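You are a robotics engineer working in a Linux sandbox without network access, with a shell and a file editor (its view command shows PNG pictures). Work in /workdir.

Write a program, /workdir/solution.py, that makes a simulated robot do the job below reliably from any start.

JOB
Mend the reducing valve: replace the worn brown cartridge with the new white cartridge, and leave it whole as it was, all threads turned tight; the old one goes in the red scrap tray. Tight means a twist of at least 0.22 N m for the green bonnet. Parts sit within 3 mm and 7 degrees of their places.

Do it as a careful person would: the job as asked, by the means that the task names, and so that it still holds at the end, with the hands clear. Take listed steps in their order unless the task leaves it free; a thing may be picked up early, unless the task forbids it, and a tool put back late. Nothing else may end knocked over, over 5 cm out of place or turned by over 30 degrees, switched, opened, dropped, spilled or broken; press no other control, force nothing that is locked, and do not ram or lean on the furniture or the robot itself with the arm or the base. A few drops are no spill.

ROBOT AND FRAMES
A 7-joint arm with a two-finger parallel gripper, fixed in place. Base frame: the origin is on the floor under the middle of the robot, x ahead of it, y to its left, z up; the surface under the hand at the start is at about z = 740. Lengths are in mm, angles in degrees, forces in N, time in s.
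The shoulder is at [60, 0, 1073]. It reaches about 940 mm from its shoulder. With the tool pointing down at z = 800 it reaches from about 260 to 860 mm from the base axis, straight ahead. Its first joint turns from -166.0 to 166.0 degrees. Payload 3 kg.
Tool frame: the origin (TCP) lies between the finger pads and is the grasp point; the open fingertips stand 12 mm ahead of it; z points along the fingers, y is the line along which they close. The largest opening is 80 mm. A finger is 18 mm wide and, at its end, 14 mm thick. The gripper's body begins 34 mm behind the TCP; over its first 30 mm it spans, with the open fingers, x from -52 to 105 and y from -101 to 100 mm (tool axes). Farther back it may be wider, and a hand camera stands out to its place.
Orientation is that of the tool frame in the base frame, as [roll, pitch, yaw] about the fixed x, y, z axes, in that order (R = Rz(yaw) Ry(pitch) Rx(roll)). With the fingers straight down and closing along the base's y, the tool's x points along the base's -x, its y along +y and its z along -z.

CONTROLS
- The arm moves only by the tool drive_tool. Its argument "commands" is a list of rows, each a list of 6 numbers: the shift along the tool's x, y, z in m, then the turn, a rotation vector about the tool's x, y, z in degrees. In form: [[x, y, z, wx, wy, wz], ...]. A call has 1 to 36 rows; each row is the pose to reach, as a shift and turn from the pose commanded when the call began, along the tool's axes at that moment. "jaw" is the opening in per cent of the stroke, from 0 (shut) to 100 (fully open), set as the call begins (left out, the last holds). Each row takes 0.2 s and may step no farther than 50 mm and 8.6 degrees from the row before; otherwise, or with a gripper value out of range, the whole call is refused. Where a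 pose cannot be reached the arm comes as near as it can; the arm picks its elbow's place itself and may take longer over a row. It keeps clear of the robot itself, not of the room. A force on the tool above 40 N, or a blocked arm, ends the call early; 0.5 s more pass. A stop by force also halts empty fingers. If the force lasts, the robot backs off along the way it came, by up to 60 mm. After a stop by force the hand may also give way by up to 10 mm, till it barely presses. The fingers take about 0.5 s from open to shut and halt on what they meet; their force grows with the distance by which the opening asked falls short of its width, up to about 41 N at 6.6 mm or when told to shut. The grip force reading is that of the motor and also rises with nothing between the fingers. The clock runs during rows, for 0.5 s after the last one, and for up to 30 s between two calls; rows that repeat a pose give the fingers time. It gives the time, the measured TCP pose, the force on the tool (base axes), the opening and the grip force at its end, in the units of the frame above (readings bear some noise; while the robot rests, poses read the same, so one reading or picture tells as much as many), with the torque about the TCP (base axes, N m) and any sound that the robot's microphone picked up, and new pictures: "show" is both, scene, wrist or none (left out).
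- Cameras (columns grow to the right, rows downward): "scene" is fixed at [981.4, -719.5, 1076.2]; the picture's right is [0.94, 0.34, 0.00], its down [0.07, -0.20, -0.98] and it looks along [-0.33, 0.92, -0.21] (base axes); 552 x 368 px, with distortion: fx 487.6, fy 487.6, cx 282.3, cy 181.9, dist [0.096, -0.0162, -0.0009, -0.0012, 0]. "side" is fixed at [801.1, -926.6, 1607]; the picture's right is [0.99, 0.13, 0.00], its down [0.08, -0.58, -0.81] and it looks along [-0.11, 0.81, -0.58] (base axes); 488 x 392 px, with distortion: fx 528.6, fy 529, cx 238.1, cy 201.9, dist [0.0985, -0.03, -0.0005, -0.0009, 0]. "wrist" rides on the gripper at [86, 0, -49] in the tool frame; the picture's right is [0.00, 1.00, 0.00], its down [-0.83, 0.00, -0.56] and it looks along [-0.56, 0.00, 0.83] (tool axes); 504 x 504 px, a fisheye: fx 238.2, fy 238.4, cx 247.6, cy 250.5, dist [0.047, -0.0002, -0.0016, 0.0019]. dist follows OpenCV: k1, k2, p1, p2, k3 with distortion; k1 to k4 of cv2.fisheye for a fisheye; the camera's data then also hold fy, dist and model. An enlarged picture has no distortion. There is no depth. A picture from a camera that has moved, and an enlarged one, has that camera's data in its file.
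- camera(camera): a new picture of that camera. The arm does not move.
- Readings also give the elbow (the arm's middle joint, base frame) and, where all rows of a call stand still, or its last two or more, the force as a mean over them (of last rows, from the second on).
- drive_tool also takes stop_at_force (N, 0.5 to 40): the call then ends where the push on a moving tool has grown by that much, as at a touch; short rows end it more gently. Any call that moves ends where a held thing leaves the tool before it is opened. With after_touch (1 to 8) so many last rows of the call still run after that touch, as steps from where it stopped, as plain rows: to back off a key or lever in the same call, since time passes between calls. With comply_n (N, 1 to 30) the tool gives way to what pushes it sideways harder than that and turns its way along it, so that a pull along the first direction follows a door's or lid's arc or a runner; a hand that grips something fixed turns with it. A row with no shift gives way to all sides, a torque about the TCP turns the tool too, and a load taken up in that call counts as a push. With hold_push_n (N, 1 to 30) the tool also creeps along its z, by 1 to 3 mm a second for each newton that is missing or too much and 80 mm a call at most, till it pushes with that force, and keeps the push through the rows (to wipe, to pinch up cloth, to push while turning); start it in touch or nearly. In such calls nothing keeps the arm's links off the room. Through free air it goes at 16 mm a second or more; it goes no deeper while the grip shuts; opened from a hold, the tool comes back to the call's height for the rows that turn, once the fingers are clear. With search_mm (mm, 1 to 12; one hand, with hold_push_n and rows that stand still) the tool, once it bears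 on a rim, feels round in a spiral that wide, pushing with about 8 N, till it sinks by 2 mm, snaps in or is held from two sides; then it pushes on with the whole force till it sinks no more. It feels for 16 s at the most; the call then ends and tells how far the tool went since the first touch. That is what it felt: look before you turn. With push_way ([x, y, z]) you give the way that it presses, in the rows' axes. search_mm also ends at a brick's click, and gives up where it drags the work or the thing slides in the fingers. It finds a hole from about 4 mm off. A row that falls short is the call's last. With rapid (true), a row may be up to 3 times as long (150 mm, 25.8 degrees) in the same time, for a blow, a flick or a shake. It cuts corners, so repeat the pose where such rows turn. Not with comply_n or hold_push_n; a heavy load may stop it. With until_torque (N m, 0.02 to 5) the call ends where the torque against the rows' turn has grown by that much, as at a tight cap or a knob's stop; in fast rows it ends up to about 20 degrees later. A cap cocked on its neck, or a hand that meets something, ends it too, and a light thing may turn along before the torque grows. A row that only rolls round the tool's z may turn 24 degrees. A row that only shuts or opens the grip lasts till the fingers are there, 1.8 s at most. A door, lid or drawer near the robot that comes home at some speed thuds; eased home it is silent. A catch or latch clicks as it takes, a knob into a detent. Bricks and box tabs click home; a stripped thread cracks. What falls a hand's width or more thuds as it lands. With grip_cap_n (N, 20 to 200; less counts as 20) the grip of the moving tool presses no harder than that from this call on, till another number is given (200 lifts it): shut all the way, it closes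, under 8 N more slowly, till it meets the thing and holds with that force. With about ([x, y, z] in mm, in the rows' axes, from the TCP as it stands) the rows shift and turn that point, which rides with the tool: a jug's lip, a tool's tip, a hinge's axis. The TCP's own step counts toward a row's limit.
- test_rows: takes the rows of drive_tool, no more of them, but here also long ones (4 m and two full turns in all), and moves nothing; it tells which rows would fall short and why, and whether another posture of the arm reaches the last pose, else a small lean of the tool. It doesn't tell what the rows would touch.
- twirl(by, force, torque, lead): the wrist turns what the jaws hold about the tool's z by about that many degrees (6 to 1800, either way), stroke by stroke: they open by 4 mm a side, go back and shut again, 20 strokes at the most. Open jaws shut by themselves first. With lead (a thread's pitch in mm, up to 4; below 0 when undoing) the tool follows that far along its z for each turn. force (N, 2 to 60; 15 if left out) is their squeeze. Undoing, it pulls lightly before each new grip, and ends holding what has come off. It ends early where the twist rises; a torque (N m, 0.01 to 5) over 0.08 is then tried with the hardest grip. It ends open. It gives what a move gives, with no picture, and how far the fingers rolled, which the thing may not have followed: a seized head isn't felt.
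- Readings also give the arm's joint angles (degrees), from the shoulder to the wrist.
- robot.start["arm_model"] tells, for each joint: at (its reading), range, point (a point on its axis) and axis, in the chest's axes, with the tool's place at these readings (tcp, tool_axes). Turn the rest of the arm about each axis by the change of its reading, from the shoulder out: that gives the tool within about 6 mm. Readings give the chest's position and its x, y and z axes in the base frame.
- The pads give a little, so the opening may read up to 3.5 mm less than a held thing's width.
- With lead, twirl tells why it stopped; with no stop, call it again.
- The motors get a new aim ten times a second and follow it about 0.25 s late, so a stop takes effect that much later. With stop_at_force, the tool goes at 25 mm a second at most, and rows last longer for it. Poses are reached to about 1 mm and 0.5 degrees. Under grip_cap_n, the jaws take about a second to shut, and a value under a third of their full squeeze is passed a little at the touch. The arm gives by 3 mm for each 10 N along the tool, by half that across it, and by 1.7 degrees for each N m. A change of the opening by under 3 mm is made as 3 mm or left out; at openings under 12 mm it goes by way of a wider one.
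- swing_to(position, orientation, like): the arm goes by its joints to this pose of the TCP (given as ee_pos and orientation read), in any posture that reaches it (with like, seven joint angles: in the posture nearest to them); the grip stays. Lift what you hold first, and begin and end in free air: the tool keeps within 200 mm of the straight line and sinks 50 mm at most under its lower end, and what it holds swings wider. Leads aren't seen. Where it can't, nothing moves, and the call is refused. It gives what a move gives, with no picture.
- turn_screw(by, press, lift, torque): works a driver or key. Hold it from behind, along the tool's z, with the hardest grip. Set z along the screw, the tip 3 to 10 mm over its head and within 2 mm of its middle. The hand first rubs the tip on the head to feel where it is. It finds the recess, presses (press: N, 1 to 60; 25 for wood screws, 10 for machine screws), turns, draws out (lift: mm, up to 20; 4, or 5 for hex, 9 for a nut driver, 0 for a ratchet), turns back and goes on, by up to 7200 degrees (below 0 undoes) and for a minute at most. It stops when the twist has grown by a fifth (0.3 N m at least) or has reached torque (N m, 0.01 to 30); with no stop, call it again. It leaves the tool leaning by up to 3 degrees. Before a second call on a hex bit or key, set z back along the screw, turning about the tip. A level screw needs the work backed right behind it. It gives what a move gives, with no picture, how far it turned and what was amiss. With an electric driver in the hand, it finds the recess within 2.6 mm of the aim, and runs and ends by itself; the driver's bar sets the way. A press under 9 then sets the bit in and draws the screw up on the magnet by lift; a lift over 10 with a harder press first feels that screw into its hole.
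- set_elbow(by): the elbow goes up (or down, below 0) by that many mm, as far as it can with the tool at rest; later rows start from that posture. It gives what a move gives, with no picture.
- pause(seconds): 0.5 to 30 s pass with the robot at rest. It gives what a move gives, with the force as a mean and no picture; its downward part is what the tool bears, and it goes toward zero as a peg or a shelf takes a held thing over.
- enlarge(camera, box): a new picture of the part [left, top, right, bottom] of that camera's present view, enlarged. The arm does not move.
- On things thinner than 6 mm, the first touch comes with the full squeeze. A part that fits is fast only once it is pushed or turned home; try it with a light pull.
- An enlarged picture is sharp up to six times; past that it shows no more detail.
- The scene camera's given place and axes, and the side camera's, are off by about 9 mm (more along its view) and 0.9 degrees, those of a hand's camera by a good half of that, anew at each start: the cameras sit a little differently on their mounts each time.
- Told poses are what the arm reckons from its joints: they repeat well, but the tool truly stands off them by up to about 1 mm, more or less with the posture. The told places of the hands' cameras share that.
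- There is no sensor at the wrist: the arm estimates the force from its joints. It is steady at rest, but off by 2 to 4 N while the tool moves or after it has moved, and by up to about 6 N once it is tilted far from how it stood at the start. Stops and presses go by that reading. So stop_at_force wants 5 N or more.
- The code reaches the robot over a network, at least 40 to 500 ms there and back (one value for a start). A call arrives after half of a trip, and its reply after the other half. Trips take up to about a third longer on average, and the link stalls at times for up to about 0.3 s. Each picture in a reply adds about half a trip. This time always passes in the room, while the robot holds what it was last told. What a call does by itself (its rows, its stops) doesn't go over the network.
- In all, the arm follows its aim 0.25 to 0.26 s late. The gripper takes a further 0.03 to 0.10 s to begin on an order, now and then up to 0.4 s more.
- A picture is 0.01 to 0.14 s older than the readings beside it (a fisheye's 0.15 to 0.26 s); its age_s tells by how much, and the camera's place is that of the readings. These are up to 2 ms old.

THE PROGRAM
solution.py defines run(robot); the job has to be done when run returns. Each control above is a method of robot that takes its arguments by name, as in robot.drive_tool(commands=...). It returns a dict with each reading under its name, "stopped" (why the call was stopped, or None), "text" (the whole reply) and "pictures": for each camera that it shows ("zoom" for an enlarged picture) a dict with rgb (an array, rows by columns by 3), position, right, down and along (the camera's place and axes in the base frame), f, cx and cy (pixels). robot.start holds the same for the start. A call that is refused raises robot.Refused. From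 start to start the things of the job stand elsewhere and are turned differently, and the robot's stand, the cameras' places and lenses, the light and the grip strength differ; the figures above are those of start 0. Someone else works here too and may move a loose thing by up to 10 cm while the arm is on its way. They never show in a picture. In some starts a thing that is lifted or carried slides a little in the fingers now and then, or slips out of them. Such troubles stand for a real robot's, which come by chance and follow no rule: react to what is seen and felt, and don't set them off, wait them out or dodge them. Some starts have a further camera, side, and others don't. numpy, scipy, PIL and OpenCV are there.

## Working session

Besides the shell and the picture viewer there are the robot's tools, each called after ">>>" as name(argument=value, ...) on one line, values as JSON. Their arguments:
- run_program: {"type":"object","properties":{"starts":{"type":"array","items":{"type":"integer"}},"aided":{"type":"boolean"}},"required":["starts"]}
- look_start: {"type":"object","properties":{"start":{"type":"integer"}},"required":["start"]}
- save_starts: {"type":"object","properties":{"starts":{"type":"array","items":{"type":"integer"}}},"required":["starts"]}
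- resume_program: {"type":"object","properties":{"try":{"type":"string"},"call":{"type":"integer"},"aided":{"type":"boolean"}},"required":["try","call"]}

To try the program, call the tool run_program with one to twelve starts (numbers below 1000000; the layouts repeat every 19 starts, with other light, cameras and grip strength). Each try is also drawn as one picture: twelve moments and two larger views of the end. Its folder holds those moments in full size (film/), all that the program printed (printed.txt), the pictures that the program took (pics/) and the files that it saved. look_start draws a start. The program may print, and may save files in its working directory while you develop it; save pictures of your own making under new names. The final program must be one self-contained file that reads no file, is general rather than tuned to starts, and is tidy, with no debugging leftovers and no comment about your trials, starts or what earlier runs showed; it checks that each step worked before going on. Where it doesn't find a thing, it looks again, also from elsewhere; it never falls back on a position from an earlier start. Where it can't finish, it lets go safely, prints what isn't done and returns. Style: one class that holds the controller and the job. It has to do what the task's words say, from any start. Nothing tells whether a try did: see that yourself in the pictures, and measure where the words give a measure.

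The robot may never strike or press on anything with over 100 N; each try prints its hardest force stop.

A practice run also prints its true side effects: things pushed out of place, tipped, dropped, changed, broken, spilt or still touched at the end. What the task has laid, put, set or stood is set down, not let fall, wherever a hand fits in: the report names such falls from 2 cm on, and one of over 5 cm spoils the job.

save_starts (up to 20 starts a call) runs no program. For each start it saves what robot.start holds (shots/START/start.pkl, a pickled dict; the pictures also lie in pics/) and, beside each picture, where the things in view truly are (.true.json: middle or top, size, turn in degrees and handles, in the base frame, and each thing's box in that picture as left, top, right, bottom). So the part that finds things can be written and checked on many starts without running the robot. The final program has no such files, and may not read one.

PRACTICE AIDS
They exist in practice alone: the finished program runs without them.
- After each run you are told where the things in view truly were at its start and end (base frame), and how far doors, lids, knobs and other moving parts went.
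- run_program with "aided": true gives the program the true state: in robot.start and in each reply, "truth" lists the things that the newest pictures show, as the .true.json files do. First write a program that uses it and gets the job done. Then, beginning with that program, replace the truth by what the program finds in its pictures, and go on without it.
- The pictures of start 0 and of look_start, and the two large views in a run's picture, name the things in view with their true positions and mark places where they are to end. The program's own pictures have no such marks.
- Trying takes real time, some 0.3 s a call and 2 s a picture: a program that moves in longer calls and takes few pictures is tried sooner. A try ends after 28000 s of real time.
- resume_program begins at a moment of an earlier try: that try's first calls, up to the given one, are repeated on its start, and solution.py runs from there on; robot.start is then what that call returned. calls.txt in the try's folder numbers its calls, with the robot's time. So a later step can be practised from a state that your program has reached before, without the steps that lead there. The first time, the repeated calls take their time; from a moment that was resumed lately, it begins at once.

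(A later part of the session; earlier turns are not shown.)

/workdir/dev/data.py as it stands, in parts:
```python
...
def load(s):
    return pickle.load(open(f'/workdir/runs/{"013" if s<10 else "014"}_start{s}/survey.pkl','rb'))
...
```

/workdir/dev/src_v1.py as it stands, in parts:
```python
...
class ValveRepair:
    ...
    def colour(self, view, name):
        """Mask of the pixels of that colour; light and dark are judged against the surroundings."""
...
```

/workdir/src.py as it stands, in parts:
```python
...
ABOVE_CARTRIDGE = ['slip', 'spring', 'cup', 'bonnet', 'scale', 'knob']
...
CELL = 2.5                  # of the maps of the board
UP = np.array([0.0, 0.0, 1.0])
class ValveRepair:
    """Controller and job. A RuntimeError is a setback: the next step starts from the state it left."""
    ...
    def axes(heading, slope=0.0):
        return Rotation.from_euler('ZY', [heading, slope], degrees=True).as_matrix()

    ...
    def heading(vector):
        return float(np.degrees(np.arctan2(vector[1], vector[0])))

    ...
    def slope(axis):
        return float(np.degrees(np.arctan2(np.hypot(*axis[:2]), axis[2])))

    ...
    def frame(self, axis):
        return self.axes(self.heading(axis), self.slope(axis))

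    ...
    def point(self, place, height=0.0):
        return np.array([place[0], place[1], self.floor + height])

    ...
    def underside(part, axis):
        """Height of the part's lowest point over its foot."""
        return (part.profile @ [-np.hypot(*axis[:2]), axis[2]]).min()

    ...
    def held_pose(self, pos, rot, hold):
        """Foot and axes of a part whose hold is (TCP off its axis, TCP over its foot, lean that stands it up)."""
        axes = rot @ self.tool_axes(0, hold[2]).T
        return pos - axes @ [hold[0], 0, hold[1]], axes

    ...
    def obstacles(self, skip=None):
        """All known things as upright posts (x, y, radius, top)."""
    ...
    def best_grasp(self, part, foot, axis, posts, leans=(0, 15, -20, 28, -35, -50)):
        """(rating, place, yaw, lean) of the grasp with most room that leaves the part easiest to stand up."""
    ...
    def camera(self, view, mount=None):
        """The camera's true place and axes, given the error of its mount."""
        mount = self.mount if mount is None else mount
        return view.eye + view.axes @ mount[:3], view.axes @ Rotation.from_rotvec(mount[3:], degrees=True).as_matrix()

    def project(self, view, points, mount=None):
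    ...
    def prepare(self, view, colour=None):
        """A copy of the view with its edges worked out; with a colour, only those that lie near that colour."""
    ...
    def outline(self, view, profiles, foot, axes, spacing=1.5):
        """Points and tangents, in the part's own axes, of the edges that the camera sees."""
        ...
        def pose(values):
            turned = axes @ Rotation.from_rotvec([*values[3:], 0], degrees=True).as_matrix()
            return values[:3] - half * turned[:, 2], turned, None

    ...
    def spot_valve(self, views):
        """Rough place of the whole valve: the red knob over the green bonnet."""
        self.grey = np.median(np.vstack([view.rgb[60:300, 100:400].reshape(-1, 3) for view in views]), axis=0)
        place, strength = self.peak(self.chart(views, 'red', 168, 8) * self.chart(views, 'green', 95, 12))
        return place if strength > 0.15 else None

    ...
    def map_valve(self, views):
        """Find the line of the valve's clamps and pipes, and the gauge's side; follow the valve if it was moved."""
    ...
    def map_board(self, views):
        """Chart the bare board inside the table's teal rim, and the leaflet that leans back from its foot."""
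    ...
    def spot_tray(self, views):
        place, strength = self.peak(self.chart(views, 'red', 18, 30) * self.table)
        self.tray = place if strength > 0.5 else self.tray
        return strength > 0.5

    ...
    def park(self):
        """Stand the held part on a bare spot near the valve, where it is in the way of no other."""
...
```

```bash
cd /workdir; sed -n 800,1130p src.py
```

```text
        for lookout in LOOKOUTS:
            points = self.sightings(views or self.survey(lookout), part)
            points.insert(1, self.point(self.valve, part.seat + part.height / 2))
            if any(self.examine(part, point) for point in points):
                return
            views = None
        raise RuntimeError(f'the {part.label} was not found')

    def confirm(self, part, yaw, lean=0.0):
        """Correct a loose part's place by a look from right above; it counts as lost if it is not there."""
        for _ in range(3):
            middle = part.foot + part.axis * part.height / 2
            self.hover(middle + (part.size / 2 + 35) * UP, yaw, lean, part.width + PLAY + 10)
            foot, score = self.locate([self.zoom(middle, part.size + 40)], [part.profile], part.foot, part.axis)
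            if score < 0.27:
                part.foot, part.hint = None, middle
                raise RuntimeError(f'the {part.label} is not at its place')
            moved, part.foot = self.apart(foot, part.foot), foot
            if moved < 4:
                return

    def on_seat(self, part):
        over = part.foot[2] - self.floor - part.seat
        return (self.apart(part.foot + part.axis * part.height / 2, self.valve) < 2.8 and self.slope(part.axis) < 5
                and -2.5 < over < (2.5 if part.fit == 'loose' else part.entry))

    def astray(self, part):
        """Whether a loose part is anywhere but in its place: the tray for the worn one, else upright on the board."""
        middle = part.foot + part.axis * part.height / 2
        if part.name == 'worn':
            return self.apart(middle, self.tray) > 45 or part.foot[2] + self.underside(part, part.axis) > self.floor + 9
        return self.slope(part.axis) > 5 or part.foot[2] > self.floor + 2.5 or self.apart(middle, self.valve) < 70

    # ---- handling parts

    def take(self, part, pos, yaw, lean):
        """Sink over a part whose pose is known, and grip it."""
        top = part.foot[2] - self.underside(part, -part.axis)
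        self.line_up(np.array([*pos[:2], max(top, pos[2]) + FINGERTIP + 8]), yaw, lean)
        foot, axis, part.foot = part.foot, part.axis, None
        if self.lower(pos[2], slow=4 + abs(lean)) and self.pos[2] > pos[2] + 3 or not self.grip(part):
            part.hint, part.missed = foot + axis * part.height / 2, part.missed + [np.array([yaw, lean])]
            self.jaws(part.width + PLAY)
            self.rise(top + 30 - self.pos[2], step=8)
            raise RuntimeError(f'the fingers missed the {part.label}')
        slope = self.heading((axis @ self.axes(yaw))[::-2])
        off_axis, _, over_foot = (self.tcp - foot) @ self.axes(yaw, slope)
        self.hold, part.missed = np.array([off_axis, over_foot, self.nearest_turn(lean + slope, 0)]), []

    def pick(self, part):
        """Take a loose part up, from wherever it lies."""
        rating, _, yaw, lean = self.best_grasp(part, part.foot, part.axis, self.obstacles(skip=part))
        if rating < -45:
            raise RuntimeError(f'the {part.label} lies out of reach')
        on_valve = self.apart(part.foot, self.valve) < 25 and part.foot[2] > self.floor + 50
        if on_valve:
            self.hover(part.foot + (part.height + 42) * UP, yaw, lean, part.width + PLAY)
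        else:
            self.confirm(part, yaw, lean)
            self.jaws(part.width + PLAY)
        screwed = part.fit == 'thread' and self.on_seat(part) and self.floor + part.seat + THREAD - part.foot[2]
        self.take(part, self.grasp_point(part, part.foot, part.axis, yaw, lean), yaw, lean)
        if screwed > 1.5:
            self.unscrew()
        self.rise(22, step=2 if on_valve else 8)
        if on_valve:
            self.rise(self.carry_pose(self.point(self.valve, self.stack_top() + 16), self.yaw, self.lean)[0][2]
                      - self.pos[2], step=8)

    def pull_off(self, part):
        """Take the topmost part off the valve."""
        self.hover(self.point(self.valve, self.stack_top() + 42), self.azimuth(self.valve) + 45, 0, part.width + PLAY)
        self.check_valve()
        self.stack.pop()
        part.foot, part.axis = self.point(self.valve, part.seat), UP
        self.pick(part)

    def set_down(self, ground, yaw, lean):
        """Lower the held part onto that point until it touches, and let go."""
        part, (pos, *_) = self.held, self.carry_pose(ground, yaw, lean)
        self.hover(pos + 35 * UP, yaw, lean)
        if not self.lower(pos[2] - 8, slow=18) or self.pos[2] > pos[2] + 12:
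            self.rise(50)
            self.room[self.apart(self.grid, ground) < 50] = 0
            self.survey()
            raise RuntimeError(f'the {part.label} found no level ground')
        self.release()
        self.rise(ground[2] + part.size + 25 - self.pos[2], step=12)
        if abs(self.hold[2] - lean) > 4:
            part.hint = ground + min(part.height, 2 * part.radius) / 2 * UP
        else:
            part.foot, part.axis = ground, UP
            self.confirm(part, yaw, lean)

    def standing_lean(self, ground):
        """The lean that brings the held part nearest to upright with the hand clear of the ground."""
        for lean in np.linspace(np.clip(self.hold[2], -65, 45), 0, 30):
            pos = self.carry_pose(ground, 0, lean)[0]
            pos[2] = max(pos[2], ground[2] + FINGERTIP + 2)
            if self.clearance(pos, 0, lean, self.opening, np.zeros((0, 4))) > 10:
                break
        slope = self.hold[2] - lean
        topples = 25 < abs(slope) < 90 and self.held.height > 2.5 * self.held.radius
        return self.hold[2] - 90 * np.sign(slope) if topples else lean

    def room_at(self, ground, lean, posts):
        """(room, yaw) of the best way to set the held part down on that point."""
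        azimuth, best = self.azimuth(ground), (-np.inf, 0)
        for yaw in sorted(azimuth + np.arange(-90, 181, 15), key=lambda yaw: abs(yaw - azimuth - 45)):
            pos = self.carry_pose(ground, yaw, lean)[0]
            pos[2] = max(pos[2], ground[2] + FINGERTIP + 5)
            if best[0] < 16 and self.reachable(pos, yaw, lean):
                best = max(best, (self.clearance(pos, yaw, lean, self.held.width + PLAY, posts, True), yaw))
        return best

    def park(self):
        """Stand the held part on a bare spot near the valve, where it is in the way of no other."""
        part, new, posts = self.held, self.parts['new'], self.obstacles()
        lean = self.standing_lean(self.point(self.valve))
        spread = part.radius if abs(self.hold[2]) < 4 else part.size
        places, room = self.grid[::5, ::5].reshape(-1, 2), self.room[::5, ::5].ravel()
        usable = (np.abs(self.apart(places, SHOULDER) - 560) < REACH - 570) & (room > part.radius + 8)
        places, room = places[usable], room[usable]
        apart = (self.apart(places[:, None], posts) - posts[:, 2]).min(1) - spread
        cost = self.apart(places, self.valve) - 2 * np.minimum(room - spread, 45) - 2 * np.minimum(apart, 45)
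        best = (2, None, None)
        for place in [places[index] for index in np.argsort(cost) if apart[index] > 10]:
            room, yaw = self.room_at(self.point(place), lean, posts)
            if room > best[0] and new.foot is not None:
                around = np.vstack([self.obstacles(skip=new), [*place, part.radius, self.floor + part.height]])
                ratings = [self.best_grasp(new, new.foot, new.axis, some)[0] for some in (around, around[:-1])]
                room -= 3 * (ratings[1] - ratings[0])
            best = (room, place, yaw) if room > best[0] else best
            if best[0] >= 16:
                break
        if best[1] is None:
            raise RuntimeError(f'there is no room to set the {part.label} down')
        self.shaken = True
        self.set_down(self.point(best[1]), best[2], lean)

    def scrap(self):
        """Put the held part into the tray, after a look at where that is now."""
        for _ in range(3):
            before, azimuth = self.tray, self.azimuth(self.tray)
            self.hover(self.point(self.tray + self.axes(azimuth + 90)[:2, 0] * 50, 190), azimuth + 90)
            if not self.spot_tray([self.snapshot()]):
                self.survey()
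            if self.apart(self.tray, before) < 20:
                break
        posts, ground = self.obstacles(), self.point(self.tray, 4)
        lean = self.standing_lean(self.point(self.tray, -26))
        self.set_down(ground, self.room_at(ground, lean, posts[self.apart(posts, ground) > 1])[1], lean)

    def stroke(self, turn, step=20.0, **options):
        """Turn the held bonnet, following its thread; a positive turn undoes it."""
        shares = np.arange(1, np.ceil(abs(turn) / step) + 1) / np.ceil(abs(turn) / step)
        return self.drive([(self.pos + share * turn / 360 * PITCH * UP, self.yaw + share * turn, 0.0)
                           for share in [*shares, 1]], **options)

    def regrip(self, yaw):
        """Take the bonnet on its thread again at another yaw; gives the place that it draws the hand to."""
        bonnet, height = self.held, self.pos[2]
        self.release()
        self.follow([[*self.valve, height, turn, 0] for turn in (self.yaw, yaw)])
        if not self.grip(bonnet):
            bonnet.hint = self.point(self.valve, bonnet.seat + bonnet.height / 2)
            self.jaws(bonnet.width + PLAY)
            raise RuntimeError('the fingers missed the bonnet on its thread')
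        return self.tcp[:2]

    def recentre(self, gripped):
        """Half a turn carries the hand round the thread's axis, which thus lies midway."""
        self.valve = self.valve + 0.5 * ((gripped + self.tcp[:2]) / 2 - self.valve)

    def unscrew(self):
        """Turn the bonnet until it lifts off."""
        for done in range(210, int(THREAD / PITCH + 2) * 360, 210):
            gripped, ease = self.regrip(self.azimuth(self.valve) - 60), 30 * (done == 210)
            if ease and not self.stroke(ease, step=3) or not self.stroke(210 - ease):
                break
            height = self.pos[2]
            if done < THREAD / PITCH * 360:
                self.recentre(gripped)
            elif self.lower(height + 10, force=8, slow=0):
                self.go([*self.pos[:2], height])
            else:
                return
        self.let_go()
        raise RuntimeError('the bonnet does not come off its thread')

    def screw_home(self, left):
        """Turn the bonnet down, by about that many degrees; tell whether the twist showed it to be tight."""
        idle = [0.0]
        for _ in range(10):
            first = self.azimuth(self.valve) + 150
            gripped, fast = self.regrip(first), np.clip(left - 80, 0, 210)
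            free = not fast or self.stroke(-fast, until_torque=TWIST + 0.1)
            idle += [self.reading['moment'][2]] * free
            free = free and (fast == 210 or self.stroke(fast - 210, step=3, until_torque=TWIST - 0.06))
            left -= first - self.yaw
            if free:
                self.recentre(gripped)
                continue
            for _ in range(12):
                self.stroke(-1.5)
                if self.reading['moment'][2] - np.median(idle) > TWIST:
                    return True
        return False

    def seat(self, part):
        """Lower the held part onto the valve and let go once it is guided; after a miss, try a little aside."""
        yaw, over = self.azimuth(self.valve) + 45, self.stack_top()
        self.travel(*self.carry_pose(self.point(self.valve, over + 16), yaw))
        self.check_valve()
        aim = self.valve + self.spring_offset * (part.name == 'cup')
        for aside in ((0, 0), (1.5, 0), (-1.5, 0), (0, 1.5), (0, -1.5)):
            self.look_at_hold()
            self.line_up(*self.carry_pose(self.point(aim + self.axes(yaw)[:2, :2] @ aside, over + 5), yaw))
            home = self.carry_pose(self.point(aim, part.seat), yaw)[0][2]
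            # The thread draws the bonnet in hard, so that is let go just over it.
            goal = home + {'push': -12, 'loose': -5, 'thread': 2 * THREAD}[part.fit]
            self.lower(goal, force=25 if part.fit == 'push' else 7, slow=100)
            if self.pos[2] < home + part.entry:
                self.release()
                part.hint = self.point(aim, part.seat + part.height / 2 + THREAD * (part.fit == 'thread'))
                return
            self.rise(self.carry_pose(self.point(aim, over + 16), yaw)[0][2] - self.pos[2], step=4)
        self.park()
        raise RuntimeError(f'the {part.label} did not go onto the valve')

    def press(self, part):
        """Push a part home with the fingertips; tell whether it is down."""
        home = self.point(self.valve, part.seat + part.height + FINGERTIP)
        self.hover(home + (part.entry + 15) * UP, self.azimuth(self.valve) + 45, opening=0)
        for force in (28, 35):
            self.lower(home[2] - 16, force, slow=part.foot[2] - self.floor - part.seat + 20, step=1.2)
            over = self.tcp[2] - home[2]
            self.rise(10)
            if abs(over) < 1.2:
                return True
        return False

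    def secure(self, part):
        """Make fast a part that sits on its seat, and count it as fitted."""
        middle, over = self.point(self.valve, part.seat + part.height / 2), part.foot[2] - self.floor - part.seat
        self.spring_offset = part.foot[:2] + part.axis[:2] * part.height - self.valve
        done = part.fit != 'push' or self.press(part)
        if part.fit == 'thread':
            yaw = self.azimuth(self.valve) + 150
            self.hover(middle + (part.height / 2 + 45) * UP, yaw, opening=part.width + PLAY)
            self.take(part, self.point(self.valve, part.seat + over + part.waist), yaw, 0.0)
            done = self.screw_home(THREAD / PITCH * 360 * (over > THREAD - 2))
            self.release()
            done = done and self.examine(part, middle) and part.foot[2] < self.floor + part.seat + 2
        part.foot, part.hint = None, None if done else middle
        if not done:
            raise RuntimeError(f'the {part.label} is not home')
        self.stack.append(part)
        self.shaken = False

    # ---- the job

    def step(self):
        """Do what the state of things asks for next; tell whether there was anything left to do."""
        worn, top = self.parts['worn'], self.stack[-1] if self.stack else None
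        missing = [self.parts[name] for name in ['new'] + ABOVE_CARTRIDGE][len(self.stack):]
        due = missing[0] if missing and worn not in self.stack else None
        loose = [part for part in self.parts.values() if part not in self.stack and part is not self.held]
        lost = [part for part in loose if part.foot is None]
        astray = [part for part in loose if part.foot is not None and self.astray(part)]
        if self.held is worn:
            self.scrap()
        elif self.held:
            self.seat(due) if self.held is due and abs(self.hold[2]) < 5 and not lost else self.park()
        elif lost:
            self.find(lost[0])
        elif due and self.on_seat(due):
            self.secure(due)
        elif astray:
            self.pick(max(astray, key=lambda part: part.foot[2]))
        elif worn in self.stack:
            self.pull_off(top)
        elif self.shaken and top and top.name in WOBBLY:
            self.stack.pop().hint = self.point(self.valve, top.seat + top.height / 2)
        elif due:
            self.pick(due)
        else:
            return False
        return True

    def work(self):
        """Take the valve apart and put it together again, one step after the other and over setbacks."""
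        setbacks = 0
        for _ in range(150):
            try:
                if not self.step():
                    return
            except RuntimeError as setback:
                print(f'Setback: {setback}.')
                self.shaken, setbacks = True, setbacks + 1
                if setbacks > 14:
                    raise
        raise RuntimeError('the job makes no headway')

    def withdraw(self):
        """Set down what is still held and lift the hand clear."""
        try:
            if self.held:
                self.let_go()
            self.rise(self.floor + 280 - self.pos[2])
        except (RuntimeError, self.robot.Refused) as failure:
            print(f'The hand could not be lifted clear: {failure}.')

    def run(self):
        try:
            self.explore()
            self.work()
            print('Done: the new cartridge is in, the valve is whole and tight, and the worn one is in the tray.')
        except (RuntimeError, self.robot.Refused) as failure:
            left = [part.label for part in self.parts.values() if (part in self.stack) == (part.name == 'worn')]
            print(f'Not done, as {failure}. Not yet in place: {", ".join(left)}.')
        self.withdraw()


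def run(robot):
    ValveRepair(robot).run()
```

```bash
cd /workdir; cat dev/debug.py; echo ------; cat dev/off.py; echo -----; cat dev/data.py; echo ----; cat dev/build.sh dev/lg.sh
```

```text
import time as _t, traceback as _tb
np.set_printoptions(precision=1,suppress=True,linewidth=200)
TN=dict(worn='worn brown cartridge',new='white cartridge',slip='blue slip ring',spring='steel spring',cup='brass spring cup',bonnet='green bonnet',scale='yellow scale ring',knob='red setting knob',body='reducing valve body',tray='red scrap tray',leaflet='leaflet')
class Spy:
    def __init__(s,r,log):
        s.r=r; s.start=r.start; s.Refused=r.Refused; s.T={}; s.n=0; s.log=log; s.t=0; s.fresh=set(); s.last=None
    def __getattr__(s,name):
        f=getattr(s.r,name)
        def g(**kw):
            o=f(**kw); s.n+=1; s.t=o.get('time',s.t)
            if o.get('truth'): s.fresh=set()
            for t in o.get('truth') or []:
                if 'centre' not in t: continue
                old=s.T.get(t['name']); s.T[t['name']]=t; s.fresh.add(t['name'])
                if old and t['name'] in (TN['body'],TN['tray'],TN['leaflet']) and (np.abs(np.subtract(old['centre'],t['centre'])).max()>1 or abs(old['yaw']-t['yaw'])>1): s.log('!! MOVED',t['name'],old['centre'],old['yaw'],t['centre'],t['yaw'])
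            heard=[l for l in o['text'].split('\n') if 'heard' in l or 'out of reach' in l]
            if name=='drive_tool' and (o['stopped'] or heard or 'until_torque' in kw):
                s.log('   drive',{k:v for k,v in kw.items() if k!='commands'},len(kw['commands']),o['ee_pos'],o['orientation'],'F',o['force'],'M',o['moment'],'gap',o['finger_gap'],o['finger_force'],(o['stopped'] or '')[8:75],heard)
            return o
        return g
class Debug(ValveRepair):
    def __init__(s,robot):
        s.f=open('log.txt','w'); s.k=0
        super().__init__(Spy(robot,s.log))
    def log(s,*a): print('%3d %4.0f'%(s.robot.n,s.robot.t),*a,file=s.f,flush=True)
    def tr(s,name):
        t=s.robot.T.get(TN[name])
        if not t: return None
        return np.array([*t['centre'][:2],t['foot_top_z'][0]]),t['tilt'],TN[name] in s.robot.fresh
    def trs(s,name,est=None):
        t=s.tr(name)
        if t is None: return ''
        return 'true %s tilt %s%s'%(t[0],t[1],'' if t[2] else ' (old)')+('' if est is None else ' ERR %s'%(est-t[0]))
    def fit(s,views,profiles,pose,*a,**k):
        v,sc=super().fit(views,profiles,pose,*a,**k)
        s.lastfit=(views,profiles,pose(v),sc); return v,sc
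    def keep(s,tag):
        views,profiles,(foot,axes,mount),sc=s.lastfit
        for i,view in enumerate(views):
            im=view.rgb.copy(); P,_=s.outline(view,profiles,foot,axes)
            for u in s.project(view,foot+P@axes.T,mount)[::2]: cv2.circle(im,(int(u[0]*16),int(u[1]*16)),12,(0,255,255),-1,cv2.LINE_AA,4)
            cv2.imwrite('f%03d_%s%d.jpg'%(s.robot.n,tag,i),im[...,::-1])
    def solve_mount(s,views):
        sc=super().solve_mount(views); s.log('mount',s.mount,'score %.2f'%sc,s.trs('body',s.point(s.valve))); return sc
    def calibrate(s):
        r=super().calibrate(); s.log('calibrated',r,'floor %.1f'%s.floor); return r
    def locate(s,views,profiles,foot,*a,**k):
        r=super().locate(views,profiles,foot,*a,**k)
        names=[n for n,p in s.parts.items() if p.profile is profiles[0]] or ['body']
        s.log(' locate',names[0],len(views),r[0],'shift',r[0]-foot,'score %.2f'%r[1],s.trs(names[0],r[0])); s.keep(names[0]); return r
    def look_at_hold(s,*a,**k):
        h=s.hold; name=s.held.name
        try: r=super().look_at_hold(*a,**k)
        finally:
            v=s.lastfit[0][0]; s.keep('hold_'+name)
            s.log(' hold',name,h,'->',s.hold,'score %.2f'%s.lastfit[3],'gap',s.reading['finger_gap'],s.trs(name,s.held_pose(v.pos,v.rot,s.hold)[0]))
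        return r
    def grip(s,part):
        r=super().grip(part); s.log(' grip',part.name,r,s.reading['finger_gap'],s.reading['finger_force'],'F',s.reading['force'],'off',s.tcp-s.pos,'q',s.reading['joint angles']); return r
    def stroke(s,turn,*a,**k):
        r=super().stroke(turn,*a,**k); s.log('  stroke',round(turn),r,'F',s.reading['force'],'M',s.reading['moment'],'off',s.tcp-s.pos); return r
def _wrap(name):
    def w(s,*a,**k):
        s.log(name.upper(),*[x.name if isinstance(x,Record) and hasattr(x,'name') else x for x in a if not isinstance(x,list)])
        try: return getattr(ValveRepair,name)(s,*a,**k)
        except Exception as e:
            s.log('!! in',name,type(e).__name__,e); raise
    setattr(Debug,name,w)
for _n in ('take_off','put_on','find','pick','set_down','seat','inspect','overview','upright','let_go','press'):
    if hasattr(ValveRepair,_n): _wrap(_n)
def run(robot):
    t0=_t.time(); j=Debug(robot)
    try: j.run()
    except Exception: j.log(_tb.format_exc()); print('EXC',_tb.format_exc()[-120:]); j.robot.pause(seconds=2); j.robot.camera(camera='wrist'); j.robot.camera(camera='scene'); [j.log(n,j.trs(n)) for n in TN]
    j.log('END real %.0f cpu %.0f'%(_t.time()-t0,_t.process_time()))
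------
import sys; sys.path.insert(0,'/workdir')
import pickle, numpy as np, cv2, time
from data import load
from src import *
np.set_printoptions(precision=1,suppress=True,linewidth=200)
class R: pass
def mk(n):
    r=R(); r.start=pickle.load(open(f'/workdir/shots/{n}/start.pkl','rb')); return ValveRepair(r)
if __name__=='__main__':
  tiles=[]
  for n in range(19):
    d=load(n);T=d['T']; j=mk(n); t0=time.time(); tr=lambda k:np.array(T[k]['centre'][:2])
    j.reading={'finger_gap':0}; vs=[j.view(e['cam']) for e in d['D'][:3]]
    j.reading={'finger_gap':80}; cs=[j.prepare(j.view(e['cam'])) for e in d['D'][3:]]
    j.valve=j.spot_valve(vs); sc=j.solve_mount([cs[1],cs[0],cs[3],cs[4]]); t1=time.time()
    ok=j.map_board(vs); j.map_valve(vs); j.tray=j.spot_tray(vs); S=j.sightings(vs,j.parts['new']); t2=time.time()
    print(n,j.valve-tr('reducing valve body'),j.mount,round(sc,2),'tray',j.tray-tr('red scrap tray'),'new',[s-tr('white cartridge') for s in S],round(t1-t0,1),round(t2-t1,1))
    j.parts['new'].foot=j.point(tr('white cartridge'))
    im=np.dstack([np.uint8(np.clip(j.room*3,0,120)+60*j.table)]*3).copy()
    px=lambda p:tuple(int(x) for x in ((p[:2]-j.grid[0,0])/CELL)[::-1])
    for nm in ABOVE_CARTRIDGE[::-1]:
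        p=j.parts[nm]; j.stack.remove(p)
        try: pl,yaw=j.choose_spot(p)
        except RuntimeError as e: print('  ',e); continue
        p.foot=j.point(pl)
        c=j.best_grasp(j.point(pl,p.grip),p.width+24,j.obstacles(skip=[nm]))[0]
        if c<20: print('   tight',nm,c)
        cv2.line(im,px(pl),px(pl-40*j.axes(yaw)[:2,0]),(255,255,0))
    j.stack=[]
    print('    new grasp',np.array(j.best_grasp(j.parts['new'].foot+48*UP,37,j.obstacles(skip=['new']))),'tray',np.array(j.best_grasp(j.point(j.tray,52),37,j.obstacles(skip=['tray']))),round(time.time()-t2,1))
    for o in j.obstacles(): cv2.circle(im,px(o),int(o[2]/CELL),(255,0,0) if o[3]-749<60 else (0,255,0))
    L=T['leaflet']; A=j.axes(L['yaw'])[:2,:2]; cv2.line(im,px(L['centre'][:2]+A@[-210,-96]),px(L['centre'][:2]+A@[210,-96]),(0,0,255),1)
    L=T['reducing valve body']; A=j.axes(L['yaw'])[:2,:2]; cv2.polylines(im,[np.array([px(L['centre'][:2]+A@c) for c in([-120,-60],[120,-60],[120,60],[-120,60])])],True,(0,0,255))
    tiles.append(im[::-1,::-1][:340,20:480])
  tiles.append(tiles[0]*0)
  cv2.imwrite('/workdir/pics/m.png',np.vstack([np.hstack(tiles[i:i+4]) for i in range(0,20,4)])[...,::-1])
-----
import pickle, numpy as np, cv2
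def load(s):
    return pickle.load(open(f'/workdir/runs/{"013" if s<10 else "014"}_start{s}/survey.pkl','rb'))
def project(c,P):
    v=np.asarray(P,float)-c['position']; x,y,z=v@c['right'],v@c['down'],v@c['along']
    if c.get('model')=='fisheye':
        r=np.hypot(x,y)+1e-9; t=np.arctan2(r,z); k=c['dist']; s=t*(1+k[0]*t**2+k[1]*t**4+k[2]*t**6+k[3]*t**8)/r
        return np.stack([c['cx']+c['f']*s*x,c['cy']+c['fy']*s*y],-1)
    return np.stack([c['cx']+c['f']*x/z,c['cy']+c['f']*y/z],-1)
----
#!/bin/bash
cd /workdir; if [ "$1" = final ]; then cp src.py solution.py; else cat src.py dev/debug.py $1 > solution.py; fi; python3 -m py_compile solution.py && echo built
#!/bin/bash
# compact log: dev/lg.sh RUN [from-call] [to-call] [width]
awk -v a=${2:-0} -v b=${3:-99999} '($1+0)>=a && ($1+0)<=b' /workdir/runs/$1/log.txt | grep -v '^ *File\|^ *[~^]\+\|^    [a-z]' | sed -E "s/ q \[.*//; s/\{'stop_at_force': ([0-9.]+)\}/touch\1/; s/in row ([0-9]+): the force on the tool changed.*; t?/r\1/; s/ +/ /g; s/\[\]//" | cut -c1-${4:-190}
```

```bash
cd /workdir; cat > dev/debug.py <<'EOF'


import time as _t, traceback as _tb, pickle as _pk
np.set_printoptions(precision=1,suppress=True,linewidth=200)
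TN=dict(worn='worn brown cartridge',new='white cartridge',slip='blue slip ring',spring='steel spring',cup='brass spring cup',bonnet='green bonnet',scale='yellow scale ring',knob='red setting knob',body='reducing valve body',tray='red scrap tray',leaflet='leaflet')
class Spy:
    def __init__(s,r,log):
        s.r=r; s.start=r.start; s.Refused=r.Refused; s.T={}; s.n=0; s.log=log; s.t=0; s.fresh=set(); s.last=None
    def __getattr__(s,name):
        f=getattr(s.r,name)
        def g(**kw):
            o=f(**kw); s.n+=1; s.t=o.get('time',s.t)
            if o.get('truth'): s.fresh=set()
            for t in o.get('truth') or []:
                if 'centre' not in t: continue
                old=s.T.get(t['name']); s.T[t['name']]=t; s.fresh.add(t['name'])
                if old and t['name'] in (TN['body'],TN['tray'],TN['leaflet']) and (np.abs(np.subtract(old['centre'],t['centre'])).max()>1 or abs(old['yaw']-t['yaw'])>1): s.log('!! MOVED',t['name'],old['centre'],old['yaw'],t['centre'],t['yaw'])
            heard=[l for l in o['text'].split('\n') if 'heard' in l or 'out of reach' in l]
            if name=='drive_tool' and (o['stopped'] or heard or 'until_torque' in kw):
                s.log('   drive',{k:v for k,v in kw.items() if k!='commands'},len(kw['commands']),o['ee_pos'],o['orientation'],'F',o['force'],'M',o['moment'],'gap',o['finger_gap'],o['finger_force'],(o['stopped'] or '')[8:75],heard)
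            return o
        return g
def _slim(v): return Record(**{k:x for k,x in vars(v).items() if k not in('lab','grain')})
class Debug(ValveRepair):
    def __init__(s,robot):
        s.f=open('log.txt','w'); s.k=0
        super().__init__(Spy(robot,s.log))
    def log(s,*a): print('%3d %4.0f'%(s.robot.n,s.robot.t),*a,file=s.f,flush=True)
    def tr(s,name):
        t=s.robot.T.get(TN[name])
        if not t: return None
        return np.array([*t['centre'][:2],t['foot_top_z'][0]]),t['tilt'],TN[name] in s.robot.fresh
    def trs(s,name,est=None):
        t=s.tr(name)
        if t is None: return ''
        return 'true %s tilt %s%s'%(t[0],t[1],'' if t[2] else ' (old)')+('' if est is None else ' ERR %s'%(est-t[0]))
    def est(s,part,foot,axis):
        return np.array([*(foot+axis*part.height/2)[:2],foot[2]+s.underside(part,axis)])
    def fit(s,views,profiles,pose,*a,**k):
        v,sc=super().fit(views,profiles,pose,*a,**k)
        s.lastfit=(views,profiles,pose(v),sc); return v,sc
    def keep(s,tag):
        views,profiles,(foot,axes,mount),sc=s.lastfit
        ims=[]
        for i,view in enumerate(views):
            im=view.rgb.copy(); P,_=s.outline(view,profiles,foot,axes)
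            if len(P):
                for u in s.project(view,foot+P@axes.T,mount)[::2]: cv2.circle(im,(int(u[0]*16),int(u[1]*16)),12,(0,255,255),-1,cv2.LINE_AA,4)
            ims.append(cv2.resize(im,(500,500)))
        cv2.imwrite('f%03d_%s.jpg'%(s.robot.n,tag),np.hstack(ims)[...,::-1])
    def solve_mount(s,views):
        ok=super().solve_mount(views); s.log('mount',s.mount,ok,'score %.2f'%s.lastfit[3],s.trs('body',s.point(s.valve))); return ok
    def calibrate(s):
        r=super().calibrate(); s.log('calibrated',r,'floor %.1f'%s.floor); return r
    def locate(s,views,profiles,foot,axis=UP,*a,**k):
        r=super().locate(views,profiles,foot,axis,*a,**k)
        names=[n for n,p in s.parts.items() if p.profile is profiles[0]] or ['body']
        e=r[0] if names[0]=='body' else s.est(s.parts[names[0]],r[0],axis)
        s.log(' locate',names[0],len(views),r[0],'shift',r[0]-foot,'score %.2f'%r[1],s.trs(names[0],e)); s.keep(names[0]); return r
    def any_pose(s,views,part,middle):
        t0=_t.process_time(); sc,foot,axis=r=super().any_pose(views,part,middle)
        s.log(' pose',part.name,'at',middle,'->',foot,'slope %.0f head %.0f score %.2f'%(s.slope(axis),s.heading(axis),sc),s.trs(part.name,s.est(part,foot,axis)),'cpu %.1f'%(_t.process_time()-t0))
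        s.lastfit=(views,[part.profile],(foot,s.frame(axis),None),sc); s.keep('pose_'+part.name)
        _pk.dump(dict(views=[_slim(v) for v in views],part=part.name,middle=middle,mount=s.mount,grey=s.grey,floor=s.floor,eye=s.eye,sight=s.sight,truth=s.robot.T.get(TN[part.name]),fresh=TN[part.name] in s.robot.fresh,result=r,T=dict(s.robot.T),valve=s.valve,stack=[p.name for p in s.stack]),open('e%03d_%s.pkl'%(s.robot.n,part.name),'wb'))
        return r
    def sightings(s,views,part):
        r=super().sightings(views,part); s.log(' sightings',part.name,*r,s.trs(part.name))
        if s.first_views is not None: _pk.dump(dict(views=views,first=s.first_views,part=part.name,mount=s.mount,grey=s.grey,floor=s.floor,eye=s.eye,sight=s.sight,T=dict(s.robot.T),valve=s.valve,table=s.table,feet={n:p.foot for n,p in s.parts.items()}),open('s%03d_%s.pkl'%(s.robot.n,part.name),'wb'))
        return r
    def look_at_hold(s,*a,**k):
        h=s.hold; part=s.held
        try: r=super().look_at_hold(*a,**k)
        finally:
            v=s.lastfit[0][0]; s.keep('hold_'+part.name); f,ax=s.held_pose(v.pos,v.rot,s.hold)
            s.log(' hold',part.name,h,'->',s.hold,'score %.2f'%s.lastfit[3],'gap',s.reading['finger_gap'],s.trs(part.name,s.est(part,f,ax[:,2])))
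        return r
    def grip(s,part):
        r=super().grip(part); s.log(' grip',part.name,r,s.reading['finger_gap'],s.reading['finger_force'],'F',s.reading['force'],'off',s.tcp-s.pos,'q',s.reading['joint angles']); return r
    def stroke(s,turn,*a,**k):
        r=super().stroke(turn,*a,**k); s.log('  stroke',round(turn),r,'F',s.reading['force'],'M',s.reading['moment'],'off',s.tcp-s.pos); return r
    def take(s,part,pos,yaw,lean):
        s.log(' take',part.name,pos,'yaw %.0f lean %.0f'%(yaw,lean)); super().take(part,pos,yaw,lean); s.log('  holds',s.hold)
def _wrap(name):
    def w(s,*a,**k):
        s.log(name.upper(),*[x.name if isinstance(x,Record) and hasattr(x,'name') else np.round(x,1) for x in a if not isinstance(x,(list,tuple))])
        try: return getattr(ValveRepair,name)(s,*a,**k)
        except Exception as e:
            s.log('!! in',name,type(e).__name__,e); raise
    setattr(Debug,name,w)
for _n in ('pull_off','find','examine','pick','set_down','seat','secure','park','scrap','survey','measure_valve','let_go','press'):
    if hasattr(ValveRepair,_n): _wrap(_n)
JOB=Debug
def run(robot):
    t0=_t.time(); j=JOB(robot)
    try: j.run()
    except Exception: j.log(_tb.format_exc()); print('EXC',_tb.format_exc()[-120:]); j.robot.pause(seconds=2); j.robot.camera(camera='wrist'); j.robot.camera(camera='scene'); [j.log(n,j.trs(n)) for n in TN]
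    j.log('END real %.0f cpu %.0f'%(_t.time()-t0,_t.process_time()))
EOF
cat > dev/off.py <<'EOF'
import sys; sys.path.insert(0,'/workdir')
import pickle, numpy as np, cv2, time
from data import load
from src import *
np.set_printoptions(precision=1,suppress=True,linewidth=200)
class R: pass
def mk(n):
    r=R(); r.start=pickle.load(open(f'/workdir/shots/{n}/start.pkl','rb')); return ValveRepair(r)
def setup(n):
    d=load(n);T=d['T']; j=mk(n); tr=lambda k:np.array(T[k]['centre'][:2])
    j.reading={'finger_gap':0}; vs=[j.view(e['cam']) for e in d['D'][:3]]
    j.valve=j.spot_valve(vs)
    j.reading={'finger_gap':80}; cs=[j.prepare(j.view(e['cam'],e['cam']['f']/np.linalg.norm(j.point(j.valve,138)-e['cam']['position']))) for e in d['D'][3:]]
    sc=j.solve_mount([cs[1],cs[0],cs[3],cs[4]])
    ok=j.map_board(vs); ok2=j.spot_tray(vs); j.map_valve(vs)
    return j,T,vs,(sc,ok,ok2)
if __name__=='__main__':
  tiles=[]
  for n in range(19):
    t0=time.time(); j,T,vs,oks=setup(n); tr=lambda k:np.array(T[k]['centre'][:2])
    S=j.sightings(vs,j.parts['new']); t2=time.time()
    L=T['reducing valve body']; g=j.fittings[-2,:2]
    print(n,j.valve-tr('reducing valve body'),j.mount,oks,'tray',j.tray-tr('red scrap tray'),'new',[s[:2]-tr('white cartridge') for s in S][:2],'gauge',round((j.heading(g)-L['yaw'])%360),round(t2-t0,1))
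    j.parts['new'].foot=j.point(tr('white cartridge'))
    im=np.dstack([np.uint8(np.clip(j.room*3,0,120)+60*j.table)]*3).copy()
    px=lambda p:tuple(int(x) for x in ((p[:2]-j.grid[0,0])/CELL)[::-1])
    def sd(ground,yaw,lean):
        p=j.held; j.held=None; p.foot=ground; cv2.line(im,px(ground),px(ground[:2]-40*j.axes(yaw)[:2,0]),(255,255,0))
    j.set_down=sd
    for nm in ABOVE_CARTRIDGE[::-1]:
        p=j.parts[nm]; j.stack.remove(p); j.held=p; j.hold=np.array([0,p.waist,0.]); j.opening=p.width
        try: j.park()
        except RuntimeError as e: print('  ',e); continue
    j.stack=[]
    print('    ratings',[(nm,round(j.best_grasp(p,p.foot,UP,j.obstacles(skip=p))[0]),round(j.best_grasp(p,p.foot,UP,j.obstacles(skip=p))[3])) for nm,p in j.parts.items() if p.foot is not None],round(time.time()-t2,1))
    for o in j.obstacles(): cv2.circle(im,px(o),int(o[2]/CELL),(255,0,0) if o[3]-749<60 else (0,255,0))
    L=T['leaflet']; A=j.axes(L['yaw'])[:2,:2]; cv2.line(im,px(L['centre'][:2]+A@[-210,-96]),px(L['centre'][:2]+A@[210,-96]),(0,0,255),1)
    L=T['reducing valve body']; A=j.axes(L['yaw'])[:2,:2]; cv2.polylines(im,[np.array([px(L['centre'][:2]+A@c) for c in([-120,-60],[120,-60],[120,60],[-120,60])])],True,(0,0,255))
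    tiles.append(im[::-1,::-1][:340,20:480])
  tiles.append(tiles[0]*0)
  cv2.imwrite('/workdir/pics/m.png',np.vstack([np.hstack(tiles[i:i+4]) for i in range(0,20,4)])[...,::-1])
EOF
cd dev; time python3 off.py
```

```text
0 [ 0.4 -0.6] [ 6.3  6.9  5.9  0.2  0.9 -0.3] (True, True, np.True_) tray [0.5 1.5] new [array([2.5, 3. ]), array([-175. ,  255.5])] gauge 269 4.4
    ratings [('new', 10, 28), ('slip', 14, 0), ('spring', 14, 0), ('cup', 14, 0), ('bonnet', 14, 0), ('scale', 14, 0), ('knob', 10, 15)] 1.5
1 [-0.7 -0.4] [-0.8  7.   9.1  0.2  0.2  0.1] (True, True, np.True_) tray [2. 3.] new [array([-2. ,  0.5]), array([-102. ,  210.5])] gauge 270 4.3
    ratings [('new', 14, 0), ('slip', 14, 0), ('spring', 13, 0), ('cup', 13, 0), ('bonnet', 14, 0), ('scale', 13, 0), ('knob', 4, -35)] 0.7
2 [0.3 0.5] [ 3.4 -0.1  3.1 -0.1  0.1  0.2] (True, True, np.True_) tray [5.  1.5] new [array([-285. ,  167.5]), array([-2.5,  0. ])] gauge 269 4.2
    ratings [('new', 11, 28), ('slip', 13, 0), ('spring', 14, 0), ('cup', 13, 0), ('bonnet', 14, 0), ('scale', 14, 0), ('knob', 6, 0)] 0.7
3 [-1.8  0.6] [-0.   0.4 -0.6  0.5  0.2 -0.1] (True, True, np.True_) tray [-2.5 -0.5] new [array([0. , 4.5]), array([-197.5,  529.5])] gauge 272 4.2
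    ratings [('new', 14, 0), ('slip', 14, 0), ('spring', 14, 0), ('cup', 14, 0), ('bonnet', 14, 0), ('scale', 13, 0), ('knob', 7, -20)] 0.9
4 [-0.3 -0.9] [ -1.8  -1.7 -10.9   0.5   0.3   0.1] (True, True, np.True_) tray [2.5 2. ] new [array([-3.,  0.]), array([-248.,  550.])] gauge 271 4.1
    ratings [('new', 14, 0), ('slip', 14, 0), ('spring', 13, 0), ('cup', 12, 0), ('bonnet', 14, 0), ('scale', 14, 0), ('knob', 4, 0)] 0.9
5 [-0.4 -0.9] [-0.   2.1 11.7  0.1  0.1  0. ] (True, True, np.True_) tray [5.  1.5] new [array([-2.5, -3. ]), array([-212.5,  127. ])] gauge 268 4.1
    ratings [('new', 10, 28), ('slip', 14, 0), ('spring', 14, 0), ('cup', 14, 0), ('bonnet', 14, 0), ('scale', 10, 15), ('knob', 11, 0)] 0.7
6 [-0.1  0.2] [ 2.6  1.3 -4.4  0.4  0.1 -0.1] (True, True, np.True_) tray [-2.  3.] new [array([-4.5,  2. ]), array([-119.5,  142. ])] gauge 271 4.1
    ratings [('new', 14, 0), ('slip', 14, 0), ('spring', 14, 0), ('cup', 14, 0), ('bonnet', 14, 0), ('scale', 11, 0), ('knob', 9, 0)] 1.2
7 [-1.3  0.5] [ 2.6  1.4 -0.4  0.6  0.1 -0.5] (True, True, np.True_) tray [-0.5  3.5] new [array([0.5, 8.5]), array([-177.,  111.])] gauge 271 4.0
    ratings [('new', 11, 15), ('slip', 14, 0), ('spring', 14, 0), ('cup', 14, 0), ('bonnet', 14, 0), ('scale', 7, 15), ('knob', 10, 28)] 1.4
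8 [ 1.3 -0.7] [1.3 1.7 7.  0.1 0.1 0.2] (True, True, np.True_) tray [3.5 2. ] new [array([-133.5, -140. ]), array([-136. ,  242.5])] gauge 270 4.0
    ratings [('new', 14, 0), ('slip', 13, 0), ('spring', 14, 0), ('cup', 13, 0), ('bonnet', 14, 0), ('scale', 14, 0), ('knob', 13, 0)] 1.2
9 [-0.2  1. ] [ -0.9   1.6 -15.2   0.2  -0.2  -0.1] (True, True, np.True_) tray [0.  1.5] new [array([-1.5,  1.5]), array([-249. ,  476.5])] gauge 273 4.1
    ratings [('new', 14, 0), ('slip', 14, 0), ('spring', 14, 0), ('cup', 14, 0), ('bonnet', 14, 0), ('scale', 14, 0), ('knob', 14, 0)] 0.6
10 [ 0.1 -0. ] [ 3.3 -0.5  1.9 -0.4  0.5 -0.4] (True, True, np.True_) tray [2.  3.5] new [array([0., 0.]), array([-140.,  200.])] gauge 270 4.1
    ratings [('new', 14, 0), ('slip', 14, 0), ('spring', 14, 0), ('cup', 14, 0), ('bonnet', 14, 0), ('scale', 13, 0), ('knob', 11, 0)] 0.8
11 [ 1.2 -0.1] [ 1.5 -1.6  4.9  0.2 -0.3  0.3] (True, True, np.True_) tray [9.  3.5] new [array([-110.5, -136. ]), array([-135.5,  286.5])] gauge 268 4.1
    ratings [('new', 14, 0), ('slip', 13, 0), ('spring', 14, 0), ('cup', 13, 0), ('bonnet', 14, 0), ('scale', 14, 0), ('knob', 11, 0)] 2.0
12 [0.3 0.5] [-2.   2.8 10.3  0.2  0.2  0.3] (True, True, np.True_) tray [1.  3.5] new [array([-0.5,  5. ]), array([-145.5,  195. ])] gauge 271 4.1
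    ratings [('new', 14, 0), ('slip', 13, 0), ('spring', 13, 0), ('cup', 14, 0), ('bonnet', 14, 0), ('scale', 14, 0), ('knob', 10, 28)] 0.7
13 [ 0.4 -0.1] [-1.1 -0.6 -7.9 -0.3 -0.4  0.1] (True, True, np.True_) tray [4.  3.5] new [array([-0.5, -1. ]), array([-178.,   64.])] gauge 269 4.2
    ratings [('new', 10, 15), ('slip', 14, 0), ('spring', 14, 0), ('cup', 14, 0), ('bonnet', 14, 0), ('scale', 13, 0), ('knob', 14, 0)] 0.8
14 [-0.8  0.6] [ 0.2  2.1 -4.4 -0.   0.2  0.2] (True, True, np.True_) tray [0. 3.] new [array([-3.5, -0.5]), array([-273.5,  392. ])] gauge 271 3.9
    ratings [('new', 14, 0), ('slip', 14, 0), ('spring', 14, 0), ('cup', 13, 0), ('bonnet', 14, 0), ('scale', 9, -20), ('knob', 8, 0)] 1.1
15 [-0.1 -1.1] [-2.6 -2.5  3.3  1.   0.1  0.6] (True, True, np.True_) tray [4. 2.] new [array([-2. , -3.5]), array([-129.5,  231.5])] gauge 269 4.1
    ratings [('new', 14, 0), ('slip', 14, 0), ('spring', 14, 0), ('cup', 14, 0), ('bonnet', 14, 0), ('scale', 14, 0), ('knob', 12, 0)] 0.8
16 [ 0.1 -0.5] [-2.7  0.5  2.3  0.1 -0.1 -0.1] (True, True, np.True_) tray [1.5 0. ] new [array([-0.5,  0.5]), array([-238.,  273.])] gauge 269 4.1
    ratings [('new', 11, 15), ('slip', 14, 0), ('spring', 14, 0), ('cup', 14, 0), ('bonnet', 14, 0), ('scale', 13, 0), ('knob', 13, 0)] 0.6
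17 [-1.5  0.1] [ 0.8  2.2 -1.3  0.1  0.1  0.1] (True, True, np.True_) tray [3. 1.] new [array([-5. ,  2.5]), array([-225. ,  322.5])] gauge 268 4.1
    ratings [('new', 10, 28), ('slip', 14, 0), ('spring', 13, 0), ('cup', 12, 0), ('bonnet', 14, 0), ('scale', 13, 0), ('knob', 14, 0)] 1.7
18 [ 0.1 -0.3] [-1.1 -0.2  1.5  0.5  0.2  0. ] (True, True, np.True_) tray [1.5 1.5] new [array([-2.5,  0. ]), array([-105. ,  172.5])] gauge 269 4.2
    ratings [('new', 14, 0), ('slip', 13, 0), ('spring', 14, 0), ('cup', 14, 0), ('bonnet', 14, 0), ('scale', 14, 0), ('knob', 13, 0)] 0.7
real	1m37.988s
user	1m35.176s
sys	0m3.630s
```

```bash
cd /workdir; grep -n "def sightings" -A28 dev/src_v1.py; grep -n "def colour" -A16 dev/src_v1.py; cd dev; cat > t1.py <<'EOF'
from off import *
ims=[]
for n in (2,8,11):
    j,T,vs,_=setup(n); c=np.array(T['white cartridge']['centre'])
    print(n,[s-c for s in j.sightings(vs,j.parts['new'])])
    row=[]
    for v in vs:
        u=j.project(v,c).astype(int); u=np.clip(u,50,450)
        cr=lambda im:cv2.resize(im[u[1]-50:u[1]+50,u[0]-50:u[0]+50],(250,250),interpolation=cv2.INTER_NEAREST)
        row.append(cr(v.rgb)); row.append(cr(np.uint8(255*np.dstack([j.colour(v,'light'),j.colour(v,'white'),j.colour(v,'dark')]))))
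    ims.append(np.hstack(row))
cv2.imwrite('/workdir/pics/m2.png',np.vstack(ims)[...,::-1])
EOF
python3 t1.py
```

```text
571:    def sightings(self, views, part):
572-        """Places on the board that show the part's colour, the likeliest first."""
573-        chart = self.chart(views, part.colour, 0.65 * part.height, 7) * self.table
574-        if part.name == 'new':
575-            chart *= 0.1 + self.chart(views, 'dark', 22, 14)
576-        for x, y, radius, _ in self.obstacles(skip=[part.name]):
577-            chart[np.linalg.norm(self.grid - [x, y], axis=2) < radius + 8] *= 0.1
578-        places = []
579-        while len(places) < 3 and chart.max() > 0.02:
580-            places.append(self.peak(chart)[0])
581-            chart[np.linalg.norm(self.grid - places[-1], axis=2) < 45] = 0
582-        return places
583-
584-    def explore(self):
585-        """Find the valve, the tray and the new cartridge, from further places if need be."""
586-        for radius, azimuths in ((530, (45, 20, -5)), (680, (0, 22, 44)), (450, (65, 35, 5, -25))):
587-            views = self.overview(radius, azimuths)
588-            self.valve = self.spot_valve(views)
589-            if self.valve is None or not self.calibrate() or not self.map_board(views):
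590-                continue
591-            self.map_valve(views)
592-            self.tray = self.spot_tray(views)
593-            if self.tray is not None:
594-                return self.find(self.parts['new'], views)
595-        raise RuntimeError('the valve and the tray were not found')
596-
597-    def examine(self, part, place):
598-        """Look for the part close to a place, from above; note where it stands."""
599-        lookout = self.point(place, max(part.height + 60, 110))
328:    def colour(self, view, name):
329-        """Mask of the pixels of that colour; light and dark are judged against the surroundings."""
330-        smooth = cv2.GaussianBlur(view.rgb, (0, 0), 0.7)
331-        hue, saturation, value = cv2.split(cv2.cvtColor((smooth / self.grey).astype(np.float32), cv2.COLOR_RGB2HSV))
332-        if name in HUES:
333-            middle, tolerance, least = HUES[name]
334-            mask = (np.abs(self.nearest_turn(hue, middle) - middle) < tolerance) & (saturation > least) & (value > .25)
335-        elif name in ('light', 'dark'):
336-            contrast = smooth.max(2) / (cv2.medianBlur(smooth.max(2), 51) + 1.0)
337-            mask = (contrast > 1.3) & (saturation < .25) if name == 'light' else contrast < .75
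338-        else:
339-            mask = (saturation < .25) & (value > 1.45) if name == 'white' else (saturation < .14) & (value > .35)
340-        return mask.astype(np.float32)
341-
342-    # ---- fitting round parts to pictures
343-
344-    def outline(self, view, profiles, foot, axes):
2 [array([-285. ,  167.5,    0. ]), array([-2.5,  0. ,  0. ]), array([-302.5,  525. ,    0. ]), array([-152.5,  357.5,    0. ])]
8 [array([-133.5, -140. ,    0. ]), array([-136. ,  242.5,    0. ]), array([-26., 115.,   0.]), array([49., 45.,  0.])]
11 [array([-110.5, -136. ,    0. ]), array([-135.5,  286.5,    0. ]), array([-3. , -3.5,  0. ]), array([ 17., 104.,   0.])]
```

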